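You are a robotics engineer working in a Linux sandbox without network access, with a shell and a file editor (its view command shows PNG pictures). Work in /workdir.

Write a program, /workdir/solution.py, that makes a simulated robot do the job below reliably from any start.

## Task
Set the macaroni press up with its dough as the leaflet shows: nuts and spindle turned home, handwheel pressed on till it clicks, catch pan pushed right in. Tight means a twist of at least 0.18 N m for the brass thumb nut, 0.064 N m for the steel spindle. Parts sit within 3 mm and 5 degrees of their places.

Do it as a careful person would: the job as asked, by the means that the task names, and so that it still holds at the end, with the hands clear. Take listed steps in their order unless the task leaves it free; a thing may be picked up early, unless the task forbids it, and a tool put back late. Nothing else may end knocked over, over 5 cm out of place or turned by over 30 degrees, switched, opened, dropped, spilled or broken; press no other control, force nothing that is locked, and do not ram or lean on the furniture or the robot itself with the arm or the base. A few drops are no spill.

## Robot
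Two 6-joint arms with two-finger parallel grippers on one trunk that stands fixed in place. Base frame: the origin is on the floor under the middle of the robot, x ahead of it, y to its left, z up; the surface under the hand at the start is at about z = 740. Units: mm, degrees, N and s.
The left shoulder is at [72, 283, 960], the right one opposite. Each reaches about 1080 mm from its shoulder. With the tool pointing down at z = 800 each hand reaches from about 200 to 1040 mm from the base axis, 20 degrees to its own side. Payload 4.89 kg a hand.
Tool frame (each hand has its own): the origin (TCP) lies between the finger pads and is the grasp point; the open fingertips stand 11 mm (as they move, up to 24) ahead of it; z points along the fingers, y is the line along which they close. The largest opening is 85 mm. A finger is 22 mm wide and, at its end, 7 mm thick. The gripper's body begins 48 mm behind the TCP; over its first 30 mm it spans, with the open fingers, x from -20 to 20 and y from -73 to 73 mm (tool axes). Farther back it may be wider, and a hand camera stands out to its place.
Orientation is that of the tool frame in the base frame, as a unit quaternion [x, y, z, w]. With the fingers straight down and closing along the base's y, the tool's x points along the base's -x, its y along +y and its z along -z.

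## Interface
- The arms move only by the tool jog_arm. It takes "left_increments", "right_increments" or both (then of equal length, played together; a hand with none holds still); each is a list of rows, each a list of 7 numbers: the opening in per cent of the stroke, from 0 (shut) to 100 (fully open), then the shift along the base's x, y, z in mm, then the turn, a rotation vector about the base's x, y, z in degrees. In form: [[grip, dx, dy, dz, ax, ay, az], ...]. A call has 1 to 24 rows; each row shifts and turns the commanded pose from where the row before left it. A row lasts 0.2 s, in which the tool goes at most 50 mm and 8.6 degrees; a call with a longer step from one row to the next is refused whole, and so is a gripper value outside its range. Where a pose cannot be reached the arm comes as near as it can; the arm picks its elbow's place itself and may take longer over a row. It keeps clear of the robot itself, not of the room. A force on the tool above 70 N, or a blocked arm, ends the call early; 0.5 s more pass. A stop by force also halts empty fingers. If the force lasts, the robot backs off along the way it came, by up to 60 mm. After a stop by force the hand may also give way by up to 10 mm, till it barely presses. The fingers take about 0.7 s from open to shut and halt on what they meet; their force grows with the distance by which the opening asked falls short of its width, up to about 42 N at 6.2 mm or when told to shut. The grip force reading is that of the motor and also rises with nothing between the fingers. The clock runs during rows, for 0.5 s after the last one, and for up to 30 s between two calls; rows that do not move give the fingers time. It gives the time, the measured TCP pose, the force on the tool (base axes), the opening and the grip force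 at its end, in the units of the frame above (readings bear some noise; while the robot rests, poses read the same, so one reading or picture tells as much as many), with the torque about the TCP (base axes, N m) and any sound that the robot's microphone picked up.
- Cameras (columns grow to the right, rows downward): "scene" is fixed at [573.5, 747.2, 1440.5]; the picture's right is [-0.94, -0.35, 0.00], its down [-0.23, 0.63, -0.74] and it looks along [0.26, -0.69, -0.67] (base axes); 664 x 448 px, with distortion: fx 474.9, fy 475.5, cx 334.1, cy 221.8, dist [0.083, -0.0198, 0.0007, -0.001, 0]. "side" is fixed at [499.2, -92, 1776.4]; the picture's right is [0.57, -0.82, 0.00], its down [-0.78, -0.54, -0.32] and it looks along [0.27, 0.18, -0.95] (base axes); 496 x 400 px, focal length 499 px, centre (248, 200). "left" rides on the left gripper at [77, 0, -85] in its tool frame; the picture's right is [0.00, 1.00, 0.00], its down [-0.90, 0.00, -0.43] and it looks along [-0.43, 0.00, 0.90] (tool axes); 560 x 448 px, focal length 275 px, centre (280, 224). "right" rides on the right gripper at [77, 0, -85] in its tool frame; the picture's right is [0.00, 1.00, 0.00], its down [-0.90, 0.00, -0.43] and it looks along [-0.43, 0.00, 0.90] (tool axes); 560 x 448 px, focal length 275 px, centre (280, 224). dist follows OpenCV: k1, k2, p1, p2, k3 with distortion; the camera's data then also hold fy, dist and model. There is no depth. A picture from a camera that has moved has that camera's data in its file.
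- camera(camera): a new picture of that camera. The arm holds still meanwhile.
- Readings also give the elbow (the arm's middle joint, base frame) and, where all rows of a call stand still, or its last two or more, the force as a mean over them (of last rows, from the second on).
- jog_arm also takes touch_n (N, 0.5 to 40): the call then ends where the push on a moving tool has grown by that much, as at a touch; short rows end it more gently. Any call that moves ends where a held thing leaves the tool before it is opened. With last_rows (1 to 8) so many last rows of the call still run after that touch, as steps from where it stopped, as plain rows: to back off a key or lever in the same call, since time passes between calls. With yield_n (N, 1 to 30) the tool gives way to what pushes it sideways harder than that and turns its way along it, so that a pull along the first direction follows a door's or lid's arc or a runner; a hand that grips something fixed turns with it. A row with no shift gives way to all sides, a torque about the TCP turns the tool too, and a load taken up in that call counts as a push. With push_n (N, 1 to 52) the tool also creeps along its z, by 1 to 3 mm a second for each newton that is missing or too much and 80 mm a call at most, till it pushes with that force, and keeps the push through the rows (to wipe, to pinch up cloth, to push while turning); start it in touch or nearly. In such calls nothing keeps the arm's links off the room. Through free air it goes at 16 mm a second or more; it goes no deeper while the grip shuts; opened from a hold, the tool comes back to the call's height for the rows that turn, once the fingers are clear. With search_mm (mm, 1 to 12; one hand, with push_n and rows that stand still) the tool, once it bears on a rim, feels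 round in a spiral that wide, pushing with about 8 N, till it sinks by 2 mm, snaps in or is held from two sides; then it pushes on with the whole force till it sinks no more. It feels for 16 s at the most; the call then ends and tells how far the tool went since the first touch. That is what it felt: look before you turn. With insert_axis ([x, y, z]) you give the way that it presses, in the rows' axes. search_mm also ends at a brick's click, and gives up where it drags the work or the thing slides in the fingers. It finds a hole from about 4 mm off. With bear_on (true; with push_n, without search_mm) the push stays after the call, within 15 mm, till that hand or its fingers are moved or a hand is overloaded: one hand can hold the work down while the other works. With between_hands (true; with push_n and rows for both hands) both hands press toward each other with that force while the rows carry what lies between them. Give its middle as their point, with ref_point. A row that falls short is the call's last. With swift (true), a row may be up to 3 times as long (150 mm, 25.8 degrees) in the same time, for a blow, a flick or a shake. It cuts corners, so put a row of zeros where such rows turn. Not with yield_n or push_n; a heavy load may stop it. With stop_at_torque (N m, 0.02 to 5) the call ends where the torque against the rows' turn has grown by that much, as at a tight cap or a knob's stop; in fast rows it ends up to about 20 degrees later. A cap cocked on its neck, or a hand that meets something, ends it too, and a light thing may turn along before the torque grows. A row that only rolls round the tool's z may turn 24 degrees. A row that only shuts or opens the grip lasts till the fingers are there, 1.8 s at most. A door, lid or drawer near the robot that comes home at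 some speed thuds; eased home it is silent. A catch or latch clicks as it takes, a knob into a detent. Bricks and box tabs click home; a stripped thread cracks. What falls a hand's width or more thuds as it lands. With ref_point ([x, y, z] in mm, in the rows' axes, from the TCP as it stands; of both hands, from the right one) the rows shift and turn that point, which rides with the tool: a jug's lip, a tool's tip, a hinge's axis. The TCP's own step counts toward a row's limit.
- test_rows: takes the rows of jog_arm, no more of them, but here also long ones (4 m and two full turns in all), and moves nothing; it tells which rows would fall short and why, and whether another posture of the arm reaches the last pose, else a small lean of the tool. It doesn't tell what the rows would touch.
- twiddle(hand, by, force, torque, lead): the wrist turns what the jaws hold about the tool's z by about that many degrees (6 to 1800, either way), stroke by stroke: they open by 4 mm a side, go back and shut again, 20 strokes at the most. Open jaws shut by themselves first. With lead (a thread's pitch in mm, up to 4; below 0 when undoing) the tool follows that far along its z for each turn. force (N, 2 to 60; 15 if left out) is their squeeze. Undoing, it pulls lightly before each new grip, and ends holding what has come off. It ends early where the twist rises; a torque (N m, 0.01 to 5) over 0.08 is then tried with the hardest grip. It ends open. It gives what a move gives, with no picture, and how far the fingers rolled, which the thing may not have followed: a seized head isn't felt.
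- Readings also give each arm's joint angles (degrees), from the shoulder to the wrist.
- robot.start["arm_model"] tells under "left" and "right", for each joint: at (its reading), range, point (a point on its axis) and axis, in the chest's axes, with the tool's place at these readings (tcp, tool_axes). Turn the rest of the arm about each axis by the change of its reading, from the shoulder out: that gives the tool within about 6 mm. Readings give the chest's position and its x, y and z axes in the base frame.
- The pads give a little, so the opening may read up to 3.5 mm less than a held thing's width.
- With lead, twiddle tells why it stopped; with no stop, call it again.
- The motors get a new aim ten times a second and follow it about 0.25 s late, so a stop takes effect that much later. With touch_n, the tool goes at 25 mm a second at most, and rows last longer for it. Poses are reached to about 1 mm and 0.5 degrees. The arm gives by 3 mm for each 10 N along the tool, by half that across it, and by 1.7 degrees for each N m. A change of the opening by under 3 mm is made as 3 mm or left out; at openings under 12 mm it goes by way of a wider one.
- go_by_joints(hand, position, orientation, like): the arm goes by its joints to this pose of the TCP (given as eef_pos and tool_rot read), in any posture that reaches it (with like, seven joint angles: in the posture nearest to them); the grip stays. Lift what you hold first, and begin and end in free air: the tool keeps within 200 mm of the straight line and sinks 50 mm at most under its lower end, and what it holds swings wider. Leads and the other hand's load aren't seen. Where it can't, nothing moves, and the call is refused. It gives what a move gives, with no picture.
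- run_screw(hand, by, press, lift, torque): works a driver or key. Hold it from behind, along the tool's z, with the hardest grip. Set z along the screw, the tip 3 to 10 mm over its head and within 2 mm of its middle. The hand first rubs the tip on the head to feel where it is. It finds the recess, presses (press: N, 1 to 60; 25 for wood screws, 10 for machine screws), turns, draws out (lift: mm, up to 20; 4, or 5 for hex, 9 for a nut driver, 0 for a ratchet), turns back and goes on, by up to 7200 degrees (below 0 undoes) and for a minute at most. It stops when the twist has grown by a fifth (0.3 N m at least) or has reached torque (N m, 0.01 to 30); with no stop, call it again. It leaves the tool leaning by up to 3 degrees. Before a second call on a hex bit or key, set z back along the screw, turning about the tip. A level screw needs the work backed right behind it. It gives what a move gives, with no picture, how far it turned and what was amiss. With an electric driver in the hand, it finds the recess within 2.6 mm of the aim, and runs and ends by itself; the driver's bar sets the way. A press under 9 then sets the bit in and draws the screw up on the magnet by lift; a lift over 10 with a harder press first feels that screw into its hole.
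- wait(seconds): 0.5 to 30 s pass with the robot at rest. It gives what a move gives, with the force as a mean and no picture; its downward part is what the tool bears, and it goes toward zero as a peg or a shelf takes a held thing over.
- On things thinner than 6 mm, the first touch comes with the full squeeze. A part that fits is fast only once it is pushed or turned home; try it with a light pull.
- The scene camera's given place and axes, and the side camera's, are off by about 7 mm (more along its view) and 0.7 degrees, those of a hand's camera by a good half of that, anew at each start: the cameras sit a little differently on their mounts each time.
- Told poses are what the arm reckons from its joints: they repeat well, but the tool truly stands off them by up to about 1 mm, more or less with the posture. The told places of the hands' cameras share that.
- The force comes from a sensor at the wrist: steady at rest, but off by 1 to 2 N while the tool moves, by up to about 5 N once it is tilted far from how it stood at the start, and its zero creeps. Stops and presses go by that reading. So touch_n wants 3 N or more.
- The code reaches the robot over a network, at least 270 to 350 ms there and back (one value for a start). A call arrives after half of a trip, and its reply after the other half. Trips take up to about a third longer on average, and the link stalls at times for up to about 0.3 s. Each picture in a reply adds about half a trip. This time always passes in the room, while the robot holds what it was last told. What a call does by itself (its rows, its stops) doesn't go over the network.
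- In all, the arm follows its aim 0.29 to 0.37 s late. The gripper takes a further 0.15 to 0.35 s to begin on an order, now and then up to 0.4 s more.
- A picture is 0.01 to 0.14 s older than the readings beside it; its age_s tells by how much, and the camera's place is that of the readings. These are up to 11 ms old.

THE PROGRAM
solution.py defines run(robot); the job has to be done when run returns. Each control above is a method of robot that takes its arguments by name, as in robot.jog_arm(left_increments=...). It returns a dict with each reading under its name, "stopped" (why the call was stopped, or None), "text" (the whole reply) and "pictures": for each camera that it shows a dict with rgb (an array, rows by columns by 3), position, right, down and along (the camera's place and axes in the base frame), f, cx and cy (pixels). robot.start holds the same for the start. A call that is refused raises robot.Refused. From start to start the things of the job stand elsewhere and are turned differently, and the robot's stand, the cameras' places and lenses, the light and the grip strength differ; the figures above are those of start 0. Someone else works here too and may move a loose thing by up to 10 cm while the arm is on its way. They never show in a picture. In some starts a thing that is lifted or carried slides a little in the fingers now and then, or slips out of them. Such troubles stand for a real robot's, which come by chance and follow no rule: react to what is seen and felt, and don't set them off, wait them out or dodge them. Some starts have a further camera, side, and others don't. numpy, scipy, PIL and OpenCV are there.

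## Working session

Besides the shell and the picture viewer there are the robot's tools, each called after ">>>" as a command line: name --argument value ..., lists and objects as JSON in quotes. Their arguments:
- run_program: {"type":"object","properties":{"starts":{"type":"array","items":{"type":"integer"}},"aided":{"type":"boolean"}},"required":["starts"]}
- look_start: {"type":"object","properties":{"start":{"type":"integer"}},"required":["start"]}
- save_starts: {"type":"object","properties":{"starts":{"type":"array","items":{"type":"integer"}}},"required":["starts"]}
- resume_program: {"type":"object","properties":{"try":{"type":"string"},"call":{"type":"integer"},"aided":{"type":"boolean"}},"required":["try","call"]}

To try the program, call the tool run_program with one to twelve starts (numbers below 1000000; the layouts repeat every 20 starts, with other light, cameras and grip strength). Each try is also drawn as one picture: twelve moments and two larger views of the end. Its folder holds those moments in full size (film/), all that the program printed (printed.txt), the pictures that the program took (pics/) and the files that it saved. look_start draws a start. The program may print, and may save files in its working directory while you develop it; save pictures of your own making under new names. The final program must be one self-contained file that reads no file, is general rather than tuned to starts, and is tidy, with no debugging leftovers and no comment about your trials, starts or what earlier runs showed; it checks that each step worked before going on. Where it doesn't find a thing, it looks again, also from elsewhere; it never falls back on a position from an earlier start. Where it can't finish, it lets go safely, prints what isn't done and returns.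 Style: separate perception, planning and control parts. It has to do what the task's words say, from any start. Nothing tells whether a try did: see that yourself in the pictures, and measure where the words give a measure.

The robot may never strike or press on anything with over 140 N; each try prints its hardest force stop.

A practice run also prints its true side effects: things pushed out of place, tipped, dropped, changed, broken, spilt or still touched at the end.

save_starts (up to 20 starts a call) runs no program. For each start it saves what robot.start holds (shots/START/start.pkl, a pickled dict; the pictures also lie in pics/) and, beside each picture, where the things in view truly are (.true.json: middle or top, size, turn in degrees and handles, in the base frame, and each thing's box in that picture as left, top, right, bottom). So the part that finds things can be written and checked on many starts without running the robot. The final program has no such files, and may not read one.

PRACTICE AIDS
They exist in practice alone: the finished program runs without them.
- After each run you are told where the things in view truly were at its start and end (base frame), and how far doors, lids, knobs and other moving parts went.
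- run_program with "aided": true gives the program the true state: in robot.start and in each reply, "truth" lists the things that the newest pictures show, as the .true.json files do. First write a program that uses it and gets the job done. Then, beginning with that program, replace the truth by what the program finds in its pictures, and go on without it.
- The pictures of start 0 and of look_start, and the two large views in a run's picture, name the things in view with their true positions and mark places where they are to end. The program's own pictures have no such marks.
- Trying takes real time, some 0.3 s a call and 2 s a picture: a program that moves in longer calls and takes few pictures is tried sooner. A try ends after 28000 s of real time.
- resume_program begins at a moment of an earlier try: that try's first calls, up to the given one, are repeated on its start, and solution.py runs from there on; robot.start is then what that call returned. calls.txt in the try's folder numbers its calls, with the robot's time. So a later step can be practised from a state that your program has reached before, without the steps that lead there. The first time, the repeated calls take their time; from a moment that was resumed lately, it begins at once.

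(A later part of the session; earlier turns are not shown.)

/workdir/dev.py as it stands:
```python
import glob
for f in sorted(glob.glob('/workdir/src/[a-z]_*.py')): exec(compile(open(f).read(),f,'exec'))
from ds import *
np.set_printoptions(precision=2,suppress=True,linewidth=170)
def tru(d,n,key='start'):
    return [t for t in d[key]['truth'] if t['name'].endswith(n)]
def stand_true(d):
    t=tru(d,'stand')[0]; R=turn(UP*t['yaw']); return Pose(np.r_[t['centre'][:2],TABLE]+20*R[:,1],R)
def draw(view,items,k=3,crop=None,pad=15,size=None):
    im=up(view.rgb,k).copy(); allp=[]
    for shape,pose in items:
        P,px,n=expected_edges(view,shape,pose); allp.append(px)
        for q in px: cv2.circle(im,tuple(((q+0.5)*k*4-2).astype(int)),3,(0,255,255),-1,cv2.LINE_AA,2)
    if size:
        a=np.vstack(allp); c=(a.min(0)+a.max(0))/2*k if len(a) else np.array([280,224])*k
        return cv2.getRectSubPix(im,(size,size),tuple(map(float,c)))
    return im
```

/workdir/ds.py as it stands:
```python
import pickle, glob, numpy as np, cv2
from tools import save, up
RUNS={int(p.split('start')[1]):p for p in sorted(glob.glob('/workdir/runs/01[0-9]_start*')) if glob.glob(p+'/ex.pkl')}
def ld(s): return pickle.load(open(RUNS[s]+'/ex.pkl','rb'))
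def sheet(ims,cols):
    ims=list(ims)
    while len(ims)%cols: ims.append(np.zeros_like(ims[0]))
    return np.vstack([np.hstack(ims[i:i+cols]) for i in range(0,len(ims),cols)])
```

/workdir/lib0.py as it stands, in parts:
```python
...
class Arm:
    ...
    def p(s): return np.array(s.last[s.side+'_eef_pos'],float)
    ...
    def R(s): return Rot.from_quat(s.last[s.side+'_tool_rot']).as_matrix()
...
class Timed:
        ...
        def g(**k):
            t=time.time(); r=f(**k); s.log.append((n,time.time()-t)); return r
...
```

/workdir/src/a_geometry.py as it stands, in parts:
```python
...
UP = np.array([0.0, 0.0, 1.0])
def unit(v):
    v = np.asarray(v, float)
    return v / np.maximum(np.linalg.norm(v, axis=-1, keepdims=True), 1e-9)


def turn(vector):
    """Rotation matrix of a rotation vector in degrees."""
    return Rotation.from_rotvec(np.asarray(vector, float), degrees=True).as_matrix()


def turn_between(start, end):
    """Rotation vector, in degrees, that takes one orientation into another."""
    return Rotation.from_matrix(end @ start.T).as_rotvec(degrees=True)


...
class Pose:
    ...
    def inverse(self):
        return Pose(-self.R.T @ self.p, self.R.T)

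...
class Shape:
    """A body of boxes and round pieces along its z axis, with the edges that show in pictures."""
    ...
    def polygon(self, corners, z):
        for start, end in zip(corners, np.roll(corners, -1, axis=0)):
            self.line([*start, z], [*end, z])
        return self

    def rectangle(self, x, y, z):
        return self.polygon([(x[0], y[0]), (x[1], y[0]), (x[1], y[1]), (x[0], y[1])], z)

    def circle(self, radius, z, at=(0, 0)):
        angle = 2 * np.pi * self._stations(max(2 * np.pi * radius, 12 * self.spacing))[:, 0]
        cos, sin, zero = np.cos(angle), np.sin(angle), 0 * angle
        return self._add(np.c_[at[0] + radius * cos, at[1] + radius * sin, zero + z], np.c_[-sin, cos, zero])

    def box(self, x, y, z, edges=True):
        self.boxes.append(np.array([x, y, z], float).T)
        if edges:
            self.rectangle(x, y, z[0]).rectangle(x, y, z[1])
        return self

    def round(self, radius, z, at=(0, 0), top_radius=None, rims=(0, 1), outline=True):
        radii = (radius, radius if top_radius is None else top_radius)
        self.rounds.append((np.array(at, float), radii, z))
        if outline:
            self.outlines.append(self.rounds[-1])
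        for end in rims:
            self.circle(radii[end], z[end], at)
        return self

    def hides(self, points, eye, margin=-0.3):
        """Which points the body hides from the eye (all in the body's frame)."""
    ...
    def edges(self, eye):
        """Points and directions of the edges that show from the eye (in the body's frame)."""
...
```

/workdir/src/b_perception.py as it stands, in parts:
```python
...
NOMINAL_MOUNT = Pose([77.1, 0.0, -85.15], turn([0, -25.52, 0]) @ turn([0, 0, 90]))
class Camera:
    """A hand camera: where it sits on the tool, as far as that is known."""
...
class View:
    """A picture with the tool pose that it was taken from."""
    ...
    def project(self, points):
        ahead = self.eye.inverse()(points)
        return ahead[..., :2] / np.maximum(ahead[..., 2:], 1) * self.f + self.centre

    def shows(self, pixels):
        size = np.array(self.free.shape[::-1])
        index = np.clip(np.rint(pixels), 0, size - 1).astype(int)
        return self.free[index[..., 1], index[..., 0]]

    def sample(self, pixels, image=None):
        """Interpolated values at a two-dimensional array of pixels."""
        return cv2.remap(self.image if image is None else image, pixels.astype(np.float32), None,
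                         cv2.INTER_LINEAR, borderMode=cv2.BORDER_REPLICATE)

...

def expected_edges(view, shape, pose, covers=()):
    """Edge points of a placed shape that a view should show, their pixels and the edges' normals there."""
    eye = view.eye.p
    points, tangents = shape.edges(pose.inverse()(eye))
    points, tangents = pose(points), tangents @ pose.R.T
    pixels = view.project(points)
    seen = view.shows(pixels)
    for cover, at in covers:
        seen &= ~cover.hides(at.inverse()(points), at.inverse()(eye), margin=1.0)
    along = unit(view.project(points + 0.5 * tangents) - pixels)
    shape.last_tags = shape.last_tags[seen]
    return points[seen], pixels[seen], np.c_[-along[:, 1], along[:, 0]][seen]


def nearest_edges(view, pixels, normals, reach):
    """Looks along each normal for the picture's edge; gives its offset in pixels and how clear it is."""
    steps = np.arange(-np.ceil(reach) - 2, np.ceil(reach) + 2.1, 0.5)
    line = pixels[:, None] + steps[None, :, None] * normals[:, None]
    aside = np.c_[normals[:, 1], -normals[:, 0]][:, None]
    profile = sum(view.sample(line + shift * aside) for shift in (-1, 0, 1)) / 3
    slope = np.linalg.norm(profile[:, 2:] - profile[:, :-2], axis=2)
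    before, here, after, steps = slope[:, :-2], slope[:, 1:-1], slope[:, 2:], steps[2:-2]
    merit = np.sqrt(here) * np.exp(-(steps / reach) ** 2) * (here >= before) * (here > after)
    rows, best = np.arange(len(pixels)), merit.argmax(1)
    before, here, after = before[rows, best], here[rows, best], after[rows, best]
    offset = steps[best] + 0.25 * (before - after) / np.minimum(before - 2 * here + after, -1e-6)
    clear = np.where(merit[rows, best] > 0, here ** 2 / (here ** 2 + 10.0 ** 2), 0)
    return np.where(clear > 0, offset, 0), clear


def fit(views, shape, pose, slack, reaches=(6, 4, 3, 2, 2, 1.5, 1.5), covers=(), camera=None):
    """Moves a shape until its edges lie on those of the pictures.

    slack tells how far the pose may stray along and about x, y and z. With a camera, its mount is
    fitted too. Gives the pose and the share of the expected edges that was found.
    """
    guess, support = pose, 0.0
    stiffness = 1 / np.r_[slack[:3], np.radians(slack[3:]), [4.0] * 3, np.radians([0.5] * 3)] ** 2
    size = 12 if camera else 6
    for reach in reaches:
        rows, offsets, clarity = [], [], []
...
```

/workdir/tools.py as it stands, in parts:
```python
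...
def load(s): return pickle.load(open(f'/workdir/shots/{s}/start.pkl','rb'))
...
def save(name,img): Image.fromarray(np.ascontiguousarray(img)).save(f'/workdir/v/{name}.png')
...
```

View /workdir/v/a.png

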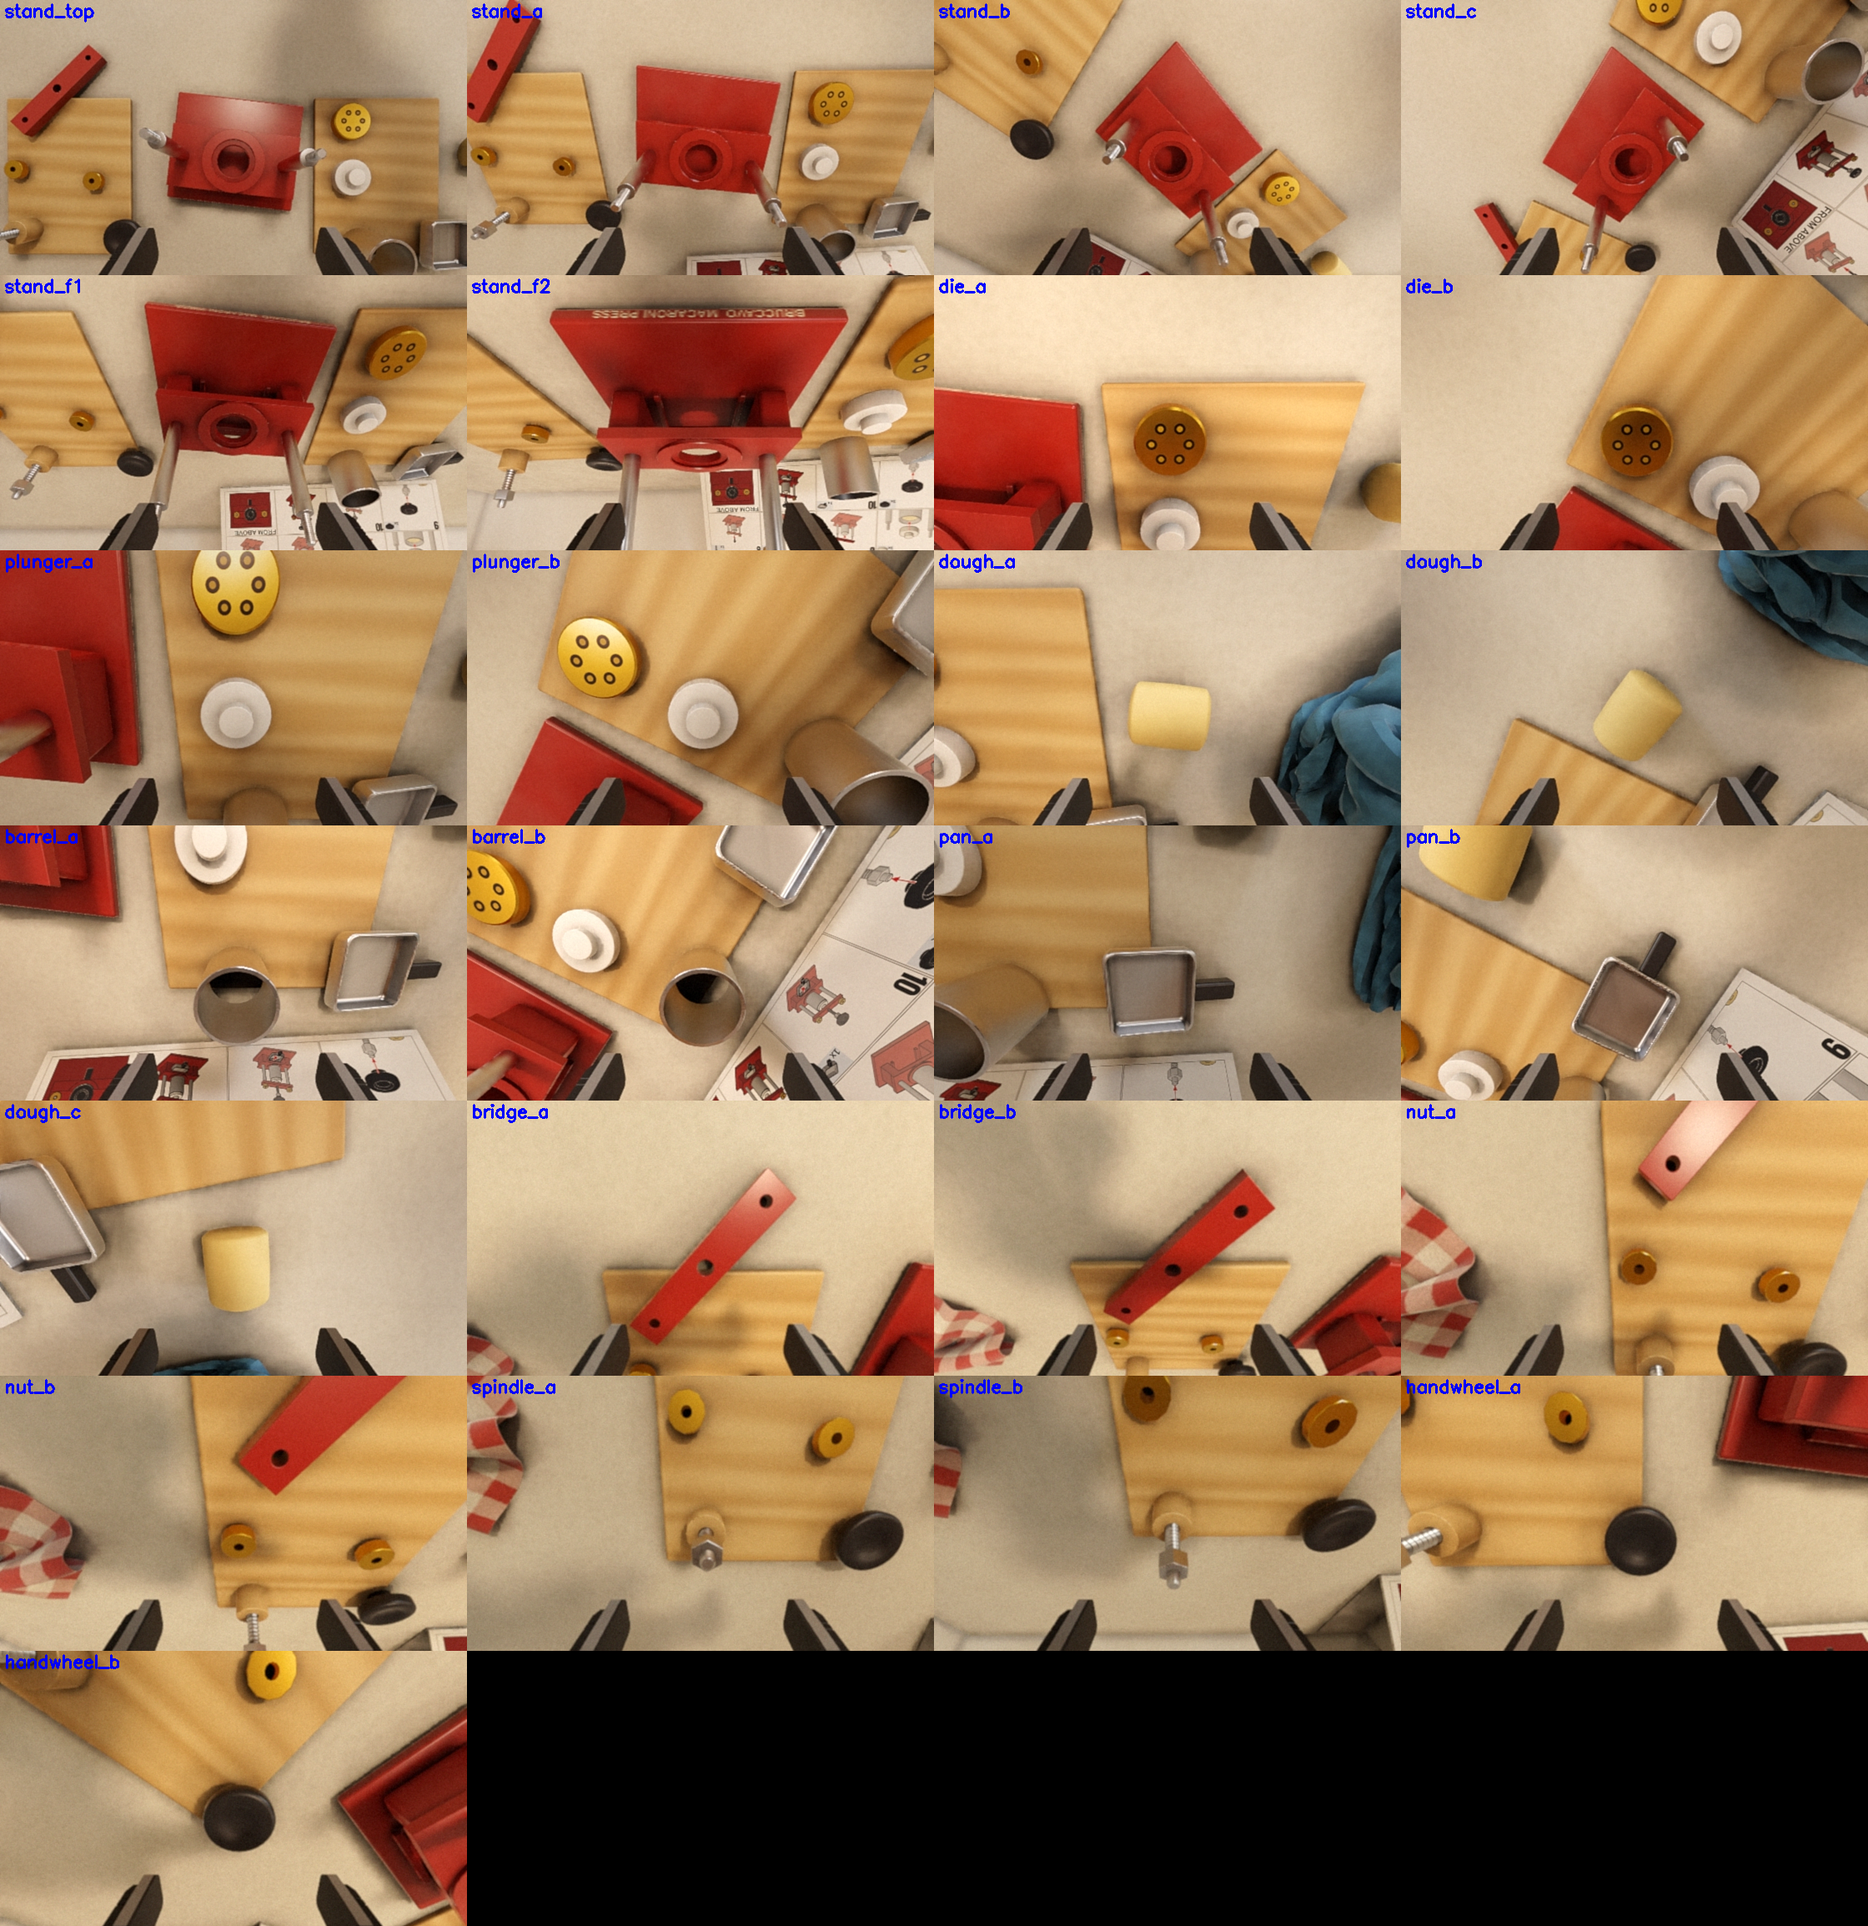

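```bash
cd /workdir; python - <<'E'
import re
s=open('src/b_perception.py').read()
i=s.index('def expected_edges')
s=s[:i]+'''def expected_edges(view, shape, pose, covers=()):
    """Edge points of a placed shape that a view should show, their pixels and the edges' normals there."""
    eye = view.eye.p
    points, tangents = shape.edges(pose.inverse()(eye))
    points, tangents = pose(points), tangents @ pose.R.T
    pixels = view.project(points)
    seen = view.shows(pixels) | (shape is PADS)
    for cover, at in covers:
        seen &= ~cover.hides(at.inverse()(points), at.inverse()(eye), margin=1.0)
    along = unit(view.project(points + 0.5 * tangents) - pixels)
    shape.last_tags = shape.last_tags[seen]
    return points[seen], pixels[seen], np.c_[-along[:, 1], along[:, 0]][seen]


def nearest_edges(view, pixels, normals, reach):
    """Looks along each normal for the picture's edge; gives its offset in pixels and how clear it is."""
    if not len(pixels):
        return np.zeros(0), np.zeros(0)
    steps = np.arange(-np.ceil(reach) - 2, np.ceil(reach) + 2.1, 0.5)
    line = pixels[:, None] + steps[None, :, None] * normals[:, None]
    aside = np.c_[normals[:, 1], -normals[:, 0]][:, None]
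    profile = sum(view.sample(line + shift * aside) for shift in (-1, 0, 1)) / 3
    slope = np.linalg.norm(profile[:, 2:] - profile[:, :-2], axis=2)
    before, here, after, steps = slope[:, :-2], slope[:, 1:-1], slope[:, 2:], steps[2:-2]
    merit = np.sqrt(here) * np.exp(-(steps / reach) ** 2) * (here >= before) * (here > after)
    rows, best = np.arange(len(pixels)), merit.argmax(1)
    before, here, after = before[rows, best], here[rows, best], after[rows, best]
    offset = steps[best] + 0.25 * (before - after) / np.minimum(before - 2 * here + after, -1e-6)
    clear = np.where(merit[rows, best] > 0, here ** 2 / (here ** 2 + 8.0 ** 2), 0)
    return np.where(clear > 0, offset, 0), clear


def edge_equations(view, shape, pose, reach, covers=()):
    """One row an edge point: how it moves with the pose (6), with the mount (6), its offset and its clarity."""
    points, pixels, normals = expected_edges(view, shape, pose, covers)
    eye = view.eye
    ahead = eye.inverse()(points)
    pull = np.c_[normals, -(normals * ahead[:, :2]).sum(1) / ahead[:, 2]] * view.f / ahead[:, 2:] @ eye.R.T
    by_pose = np.c_[pull, np.cross(points - pose.p, pull)] * (shape is not PADS)
    by_mount = -np.c_[pull @ view.tool.R, np.cross(points - eye.p, pull) @ view.tool.R]
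    return np.column_stack([by_pose, by_mount, *nearest_edges(view, pixels, normals, reach)])


def robust_step(equations, reach, strayed, slack):
    """Least-squares step that ignores stray edges and is drawn back to the first guess."""
    jacobian, offset, clear = equations[:, :len(slack)], equations[:, -2], equations[:, -1]
    stiffness, step = 1 / slack ** 2, np.zeros(len(slack))
    for scale in (0.6 * reach, 0.4 * reach, 0.3 * reach):
        weight = clear / (1 + ((offset - jacobian @ step) / scale) ** 2) / max(1, reach / 2) ** 2
        step = np.linalg.solve(jacobian.T * weight @ jacobian + np.diag(stiffness),
                               jacobian.T @ (weight * offset) - stiffness * strayed)
    return step


def six(shift, degrees):
    return np.r_[np.broadcast_to(shift, 3), np.radians(np.broadcast_to(degrees, 3))]


def gap(start, end):
    return six(end.p - start.p, turn_between(start.R, end.R))


def stepped(pose, step):
    return Pose(pose.p + step[:3], turn(np.degrees(step[3:])) @ pose.R)


def fit(views, shape, guess, slack, reaches=(6, 4, 3, 2, 2, 1.5, 1.5), covers=()):
    """Moves a shape until its edges lie on those of the pictures; gives the pose and the share of edges found."""
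    pose, support = guess, 0.0
    for reach in reaches:
        equations = np.vstack([edge_equations(view, shape, pose, reach, covers) for view in views])
        if len(equations) < 8:
            return guess, 0.0
        support = np.mean(equations[:, -1] * np.exp(-equations[:, -2] ** 2 / 2))
        pose = stepped(pose, robust_step(equations, reach, gap(guess, pose), slack))
    return pose, support


def calibrate(camera, views, guess, covers=(), pads=True):
    """Fits the camera's mount and the stand's pose to views of the stand taken with open fingers."""
    pose, slack = guess, np.r_[six([10, 10, 0.3], [0.02, 0.02, 5]), six(2, 0.15)]
    for i, reach in enumerate((12, 10, 8, 6, 4, 3, 2, 4, 3, 2, 1.5, 1.5)):
        equations = [edge_equations(view, STAND, pose, reach, covers) for view in views]
        if i > 6 and pads:
            equations += [edge_equations(view, PADS, view.tool, reach) for view in views]
        step = robust_step(np.vstack(equations), reach,
                           np.r_[gap(guess, pose), gap(NOMINAL_MOUNT, camera.mount)], slack)
        pose, camera.mount = stepped(pose, step[:6]), stepped(camera.mount, step[6:])
    return fit(views, STAND, pose, slack[:6], (1.5,), covers)
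'''
open('src/b_perception.py','w').write(s)
s=open('src/a_geometry.py').read()
s+='''

def pad_edges():
    """Edges of the fully open finger pads, in the tool frame."""
    shape = Shape(2.5)
    for y in (-1, 1):
        shape.line((11, y * 44.3, -25), (11, y * 44.3, 5)).line((11, y * 49.5, -25), (11, y * 49.5, -3))
        shape.line((11, y * 44.8, -27), (11, y * 49, -27)).line((-6, y * 42.8, 10.4), (6, y * 42.8, 10.4))
        shape.line((-10.85, y * 42.8, -25), (-10.85, y * 42.8, 5))
    return shape


POST = 64.0


def stand_shape():
    """Origin on the table under the press's axis, x along the posts, the apron toward -y."""
    shape = Shape(4)
    for x, y, z in (((-94.4, 94.4), (-99.4, 59.5), (0, 13.4)), ((-82, 82), (-40.1, 40.1), (56, 66.2))):
        shape.box(x, y, z).rectangle(x, y, z[1])
    shape.circle(39.8, 70).circle(27.4, 70).circle(20.4, 66.3)
    for side in (-1, 1):
        shape.box(sorted((side * 50, side * 76)), (-36, 36), (14, 56))
        shape.round(7.8, (66, 168), at=(side * POST, 0)).round(3.95, (168, 194.6), at=(side * POST, 0))
    return shape


PADS, STAND = pad_edges(), stand_shape()
'''
s=s.replace('''    def box(self, x, y, z, edges=True):
        self.boxes.append(np.array([x, y, z], float).T)
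        if edges:
            self.rectangle(x, y, z[0]).rectangle(x, y, z[1])
''','''    def box(self, x, y, z):
        self.boxes.append(np.array([x, y, z], float).T)
''').replace("rims=(0, 1), outline","rims=(1,), outline")
open('src/a_geometry.py','w').write(s)
E
cat > t6.py <<'E'
from dev import *
A=[];cal={}
for s in RUNS:
    d=ld(s)
    for side in ('left','right'):
        r=[]
        for pads in (0,1):
            cam=Camera(); V=[View(d[f'{side}:stand{i}'],cam,85) for i in range(3)]
            T=stand_true(d); g=Pose(T.p+np.r_[np.random.randn(2)*3,0],turn(UP*np.random.randn()*2)@T.R)
            P,sup=calibrate(cam,V,g,pads=pads); r.append(np.r_[P.p,P.yaw,cam.mount.p,turn_between(NOMINAL_MOUNT.R,cam.mount.R),sup])
        A.append(r[1]-r[0]); cal[s,side]=(cam.mount.p,cam.mount.R,P.p,P.R)
A=np.array(A); print(A.mean(0),A.std(0),np.abs(A).max(0),sep='\n')
pickle.dump(cal,open('cal.pkl','wb'))
E
time python t6.py
```

```text
[ 0.01  0.   -0.12 -0.06 -0.18 -0.05  0.14 -0.02  0.03  0.05 -0.  ]
[0.03 0.02 0.39 0.16 0.2  0.19 0.47 0.05 0.03 0.15 0.  ]
[0.09 0.04 0.85 0.38 0.67 0.47 1.09 0.1  0.11 0.34 0.01]
real	0m5.678s
user	0m5.745s
sys	0m0.116s
```

```bash
cd /workdir; cat >> dev.py <<'E'
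CAL=pickle.load(open('/workdir/cal.pkl','rb'))
def camera_of(s,side):
    c=Camera(); c.mount=Pose(*CAL[s,side][:2]); return c
def stand_of(s,side): return Pose(*CAL[s,side][2:])
SIDE=dict(die='left',barrel='left',dough='left',plunger='left',pan='left',bridge='right',nut0='right',nut1='right',spindle='right',handwheel='right')
def true_of(d,n,key='start'):
    t=tru(d,n.rstrip('01'),key); return t[int(n[-1])] if n.startswith('nut') else t[0]
E
cat > t7.py <<'E'
from dev import *
import sys
def die(g): return Shape(2).round(g['r'],(0,15),rims=()).circle(g['rt'],g['zt']).circle(g['rb'],g['zb'])
def barrel(g): return Shape(2).round(g['r'],(0,74.9),rims=()).circle(g['rt'],g['zt']).circle(g['ri'],g['zt']+0.01).circle(g['rb'],g['zb'])
def dough(g): return Shape(2).round(g['r0'],(3,52),top_radius=g['r1'],rims=()).circle(g['rt'],g['zt']).circle(g['rb'],g['zb'])
def plunger(g): return Shape(2).round(g['r'],(0,g['h'])).circle(g['rb'],g['zb']).round(g['rk'],(g['h'],g['zt']))
def nut0(g): return Shape(1.5).round(g['r'],(g['zb'],g['zt']),rims=(0,1)).circle(g['ri'],16)
def handwheel(g): return Shape(2).round(g['r'],(g['zb'],g['zt']),rims=(0,1))
def bridge(g):
    x,y=(-g['x'],g['x']),(-g['y'],g['y'])
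    return Shape(3).box(x,y,(0,14)).rectangle(x,y,g['zt']).rectangle(x,y,g['zb']).circle(g['rc'],14).circle(g['rh'],14,(g['p'],0)).circle(g['rh'],14,(-g['p'],0))
def spindle(g):
    s=Shape(1.5); a=np.radians(np.arange(6)*60+30); hexa=g['rh']*np.c_[np.cos(a),np.sin(a)]
    s.round(10.5,(g['z0'],g['z1']),rims=(),outline=False).polygon(hexa,g['z1']).polygon(hexa,g['z0'])
    for c in hexa: s.line([*c,g['z0']],[*c,g['z1']])
    s.round(g['rt'],(g['z1'],g['zt'])).round(g['rs'],(30,g['z0']),rims=()).round(g['rw'],(0,g['zw']),rims=(0,1))
    return s
def pan(g):
    s=Shape(2.5); a=g['a']; i=g['i']
    s.box((-a,a),(-a,a),(0,19.5)).box((-g['hx'],g['hx']),(-g['hy'],-a),(g['h0'],g['h1']))
    for R in (np.eye(3),turn(UP*90),turn(UP*180),turn(UP*270)):
        s.line(R@[-29,a,g['zt']],R@[29,a,g['zt']]).line(R@[-28,i,g['zt']],R@[28,i,g['zt']])
    for z in (g['h0'],g['h1']):
        for x in (-1,1): s.line([x*g['hx'],-37,z],[x*g['hx'],-68,z])
        s.line([-6,-g['hy'],z],[6,-g['hy'],z])
    return s
G=dict(die=dict(r=26.5,rt=26,zt=15.7,rb=26.5,zb=0.3),barrel=dict(r=30,rt=30,zt=75,ri=27,rb=30,zb=0.3),dough=dict(r0=23.7,r1=21.3,rt=20,zt=54,rb=23,zb=1),
 plunger=dict(r=26,h=15,rb=26,zb=0.3,rk=12,zt=29),nut0=dict(r=13.8,zb=6,zt=15.6,ri=4.2),handwheel=dict(r=27.5,zb=16,zt=24),bridge=dict(x=80,y=15,zt=14,zb=0,rc=6,rh=4.7,p=64),
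 spindle=dict(rh=12,z0=58,z1=75,rt=5,zt=87,rs=5.5,rw=15,zw=30),pan=dict(a=35,i=32.5,zt=20,hx=8,hy=70,h0=8,h1=18))
H=dict(die=16,barrel=75,dough=55,plunger=29,nut0=16,handwheel=26,bridge=14,spindle=87,pan=20)
def allpts(s,eye):
    h=s.hides; s.hides=lambda p,e:np.zeros(len(p),bool); r=s.edges(eye); s.hides=h; return r
D={s:ld(s) for s in RUNS}; ims=[]
for name in sys.argv[1:]:
    side=SIDE[name]; f=globals()[name]; g0=G[name]; g=dict(g0); keys=list(g); K=len(keys); items=[]
    for s,d in D.items():
        t=true_of(d,name); t2=[x for x in tru(d,name.rstrip('0'),f'{side}:{name}_b') if np.linalg.norm(np.array(x['centre'])-t['centre'])<2]
        if t['tilt']>0 or not t2: continue
        cam=camera_of(s,side); R=turn(UP*t['yaw']); T=Pose(np.array(t['centre'])-UP*H[name]/2+(R[:,1]*17.5 if name=='pan' else 0),R); T.p[2]=749 if T.p[2]>745 else 740
        V=[View(d[f'{side}:{k}'],cam,85) for k in (name+'_a',name+'_b','survey0','survey1','survey2')]
        items.append(dict(V=V,P=T,T=T))
    for reach in (4,3,3,2,2,2,1.5,1.5,1.5):
        S=f(g); Sd=[f({**g,k:g[k]+1e-3}) for k in keys]; N=K+4*len(items); A=np.zeros((N,N)); b=np.zeros(N); sup=[]
        for ci,c in enumerate(items):
            idx=np.r_[np.arange(K),K+4*ci+np.arange(4)]; pose=c['P']
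            for v in c['V']:
                eye=v.eye; el=pose.inverse()(eye.p); p,t=allpts(S,el); vis=~S.hides(p,el,-0.5)
                dP=[(allpts(q,el)[0]-p)/1e-3@pose.R.T if len(allpts(q,el)[0])==len(p) else 0*p for q in Sd]
                P=pose(p); px=v.project(P); vis&=v.shows(px)
                al=unit(v.project(P+0.5*t@pose.R.T)-px); n=np.c_[-al[:,1],al[:,0]]
                o,cl=nearest_edges(v,px,n,reach); cl=cl*vis; sup+=list((cl*np.exp(-o**2/2))[vis])
                a=eye.inverse()(P); pull=np.c_[n,-(n*a[:,:2]).sum(1)/a[:,2]]*v.f/a[:,2:]@eye.R.T
                J=np.c_[np.array([(pull*q).sum(1) for q in dP]).T,pull,np.cross(P-pose.p,pull)[:,2]]
                w=cl/(1+(o/(0.4*reach))**2); A[np.ix_(idx,idx)]+=J.T*w@J; b[idx]+=J.T@(w*o)
            st=10/np.r_[10,10,0.2,0.1]**2; ii=idx[K:]; A[ii,ii]+=st; b[ii]-=st*np.r_[pose.p-c['T'].p,0]
        for i,k in enumerate(keys): A[i,i]+=3; b[i]-=3*(g[k]-g0[k])
        x=np.linalg.solve(A,b)
        for i,k in enumerate(keys): g[k]+=x[i]
        for ci,c in enumerate(items):
            q=x[K+4*ci:][:4]; c['P']=Pose(c['P'].p+q[:3],turn(UP*np.degrees(q[3]))@c['P'].R)
    E=np.array([c['P'].p-c['T'].p for c in items])
    print(name,len(items),{k:round(float(v),2) for k,v in g.items()},round(np.mean(sup),2),E.mean(0),E.std(0))
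    c=items[1]; k={'bridge':1.7,'barrel':2.4,'pan':2.2,'nut0':6,'spindle':3.5}.get(name,3.5)
    ims+=[draw(v,[(f(g),c['P'])],k=k*m,size=380) for v,m in zip(c['V'],(1,0.8,1.8,1.8,1.8))]
save('a',sheet(ims[:25],5)); 
if ims[25:]: save('b',sheet(ims[25:],5))
E
time python t7.py die barrel dough plunger pan nut0 handwheel bridge spindle
```

```text
die 8 {'r': 26.12, 'rt': 26.32, 'zt': 15.08, 'rb': 25.94, 'zb': 0.15} 0.77 [-0.19  0.02 -0.  ] [0.51 0.71 0.01]
barrel 9 {'r': 29.81, 'rt': 29.4, 'zt': 75.78, 'ri': 26.81, 'rb': 30.02, 'zb': 1.27} 0.72 [0.06 0.01 0.  ] [0.61 0.74 0.05]
dough 4 {'r0': 23.9, 'r1': 23.45, 'rt': 23.15, 'zt': 52.04, 'rb': 22.35, 'zb': 1.36} 0.76 [-0.03 -0.33 -0.  ] [0.34 0.69 0.02]
plunger 10 {'r': 25.93, 'h': 17.02, 'rb': 25.83, 'zb': 2.24, 'rk': 11.65, 'zt': 28.36} 0.9 [-0.06  0.05  0.  ] [0.72 0.91 0.02]
pan 6 {'a': 34.7, 'i': 32.5, 'zt': 18.61, 'hx': 7.78, 'hy': 69.76, 'h0': 7.76, 'h1': 17.75} 0.78 [ 0.25 -0.25 -0.  ] [0.69 0.57 0.02]
nut0 10 {'r': 13.5, 'zb': 6.01, 'zt': 16.27, 'ri': 3.76} 0.78 [0.46 0.23 0.01] [0.81 0.66 0.01]
handwheel 9 {'r': 27.56, 'zb': 17.75, 'zt': 23.58} 0.82 [0.04 0.16 0.  ] [0.93 0.58 0.03]
bridge 9 {'x': 79.85, 'y': 14.72, 'zt': 14.53, 'zb': 0.77, 'rc': 6.24, 'rh': 4.14, 'p': 64.26} 0.79 [0.1  0.24 0.01] [0.72 0.68 0.02]
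spindle 11 {'rh': 12.0, 'z0': 61.29, 'z1': 75.8, 'rt': 5.05, 'zt': 86.63, 'rs': 4.4, 'rw': 16.92, 'zw': 30.0} 0.66 [0.29 0.24 0.02] [0.84 0.65 0.03]
real	0m11.592s
user	0m11.321s
sys	0m0.638s
```

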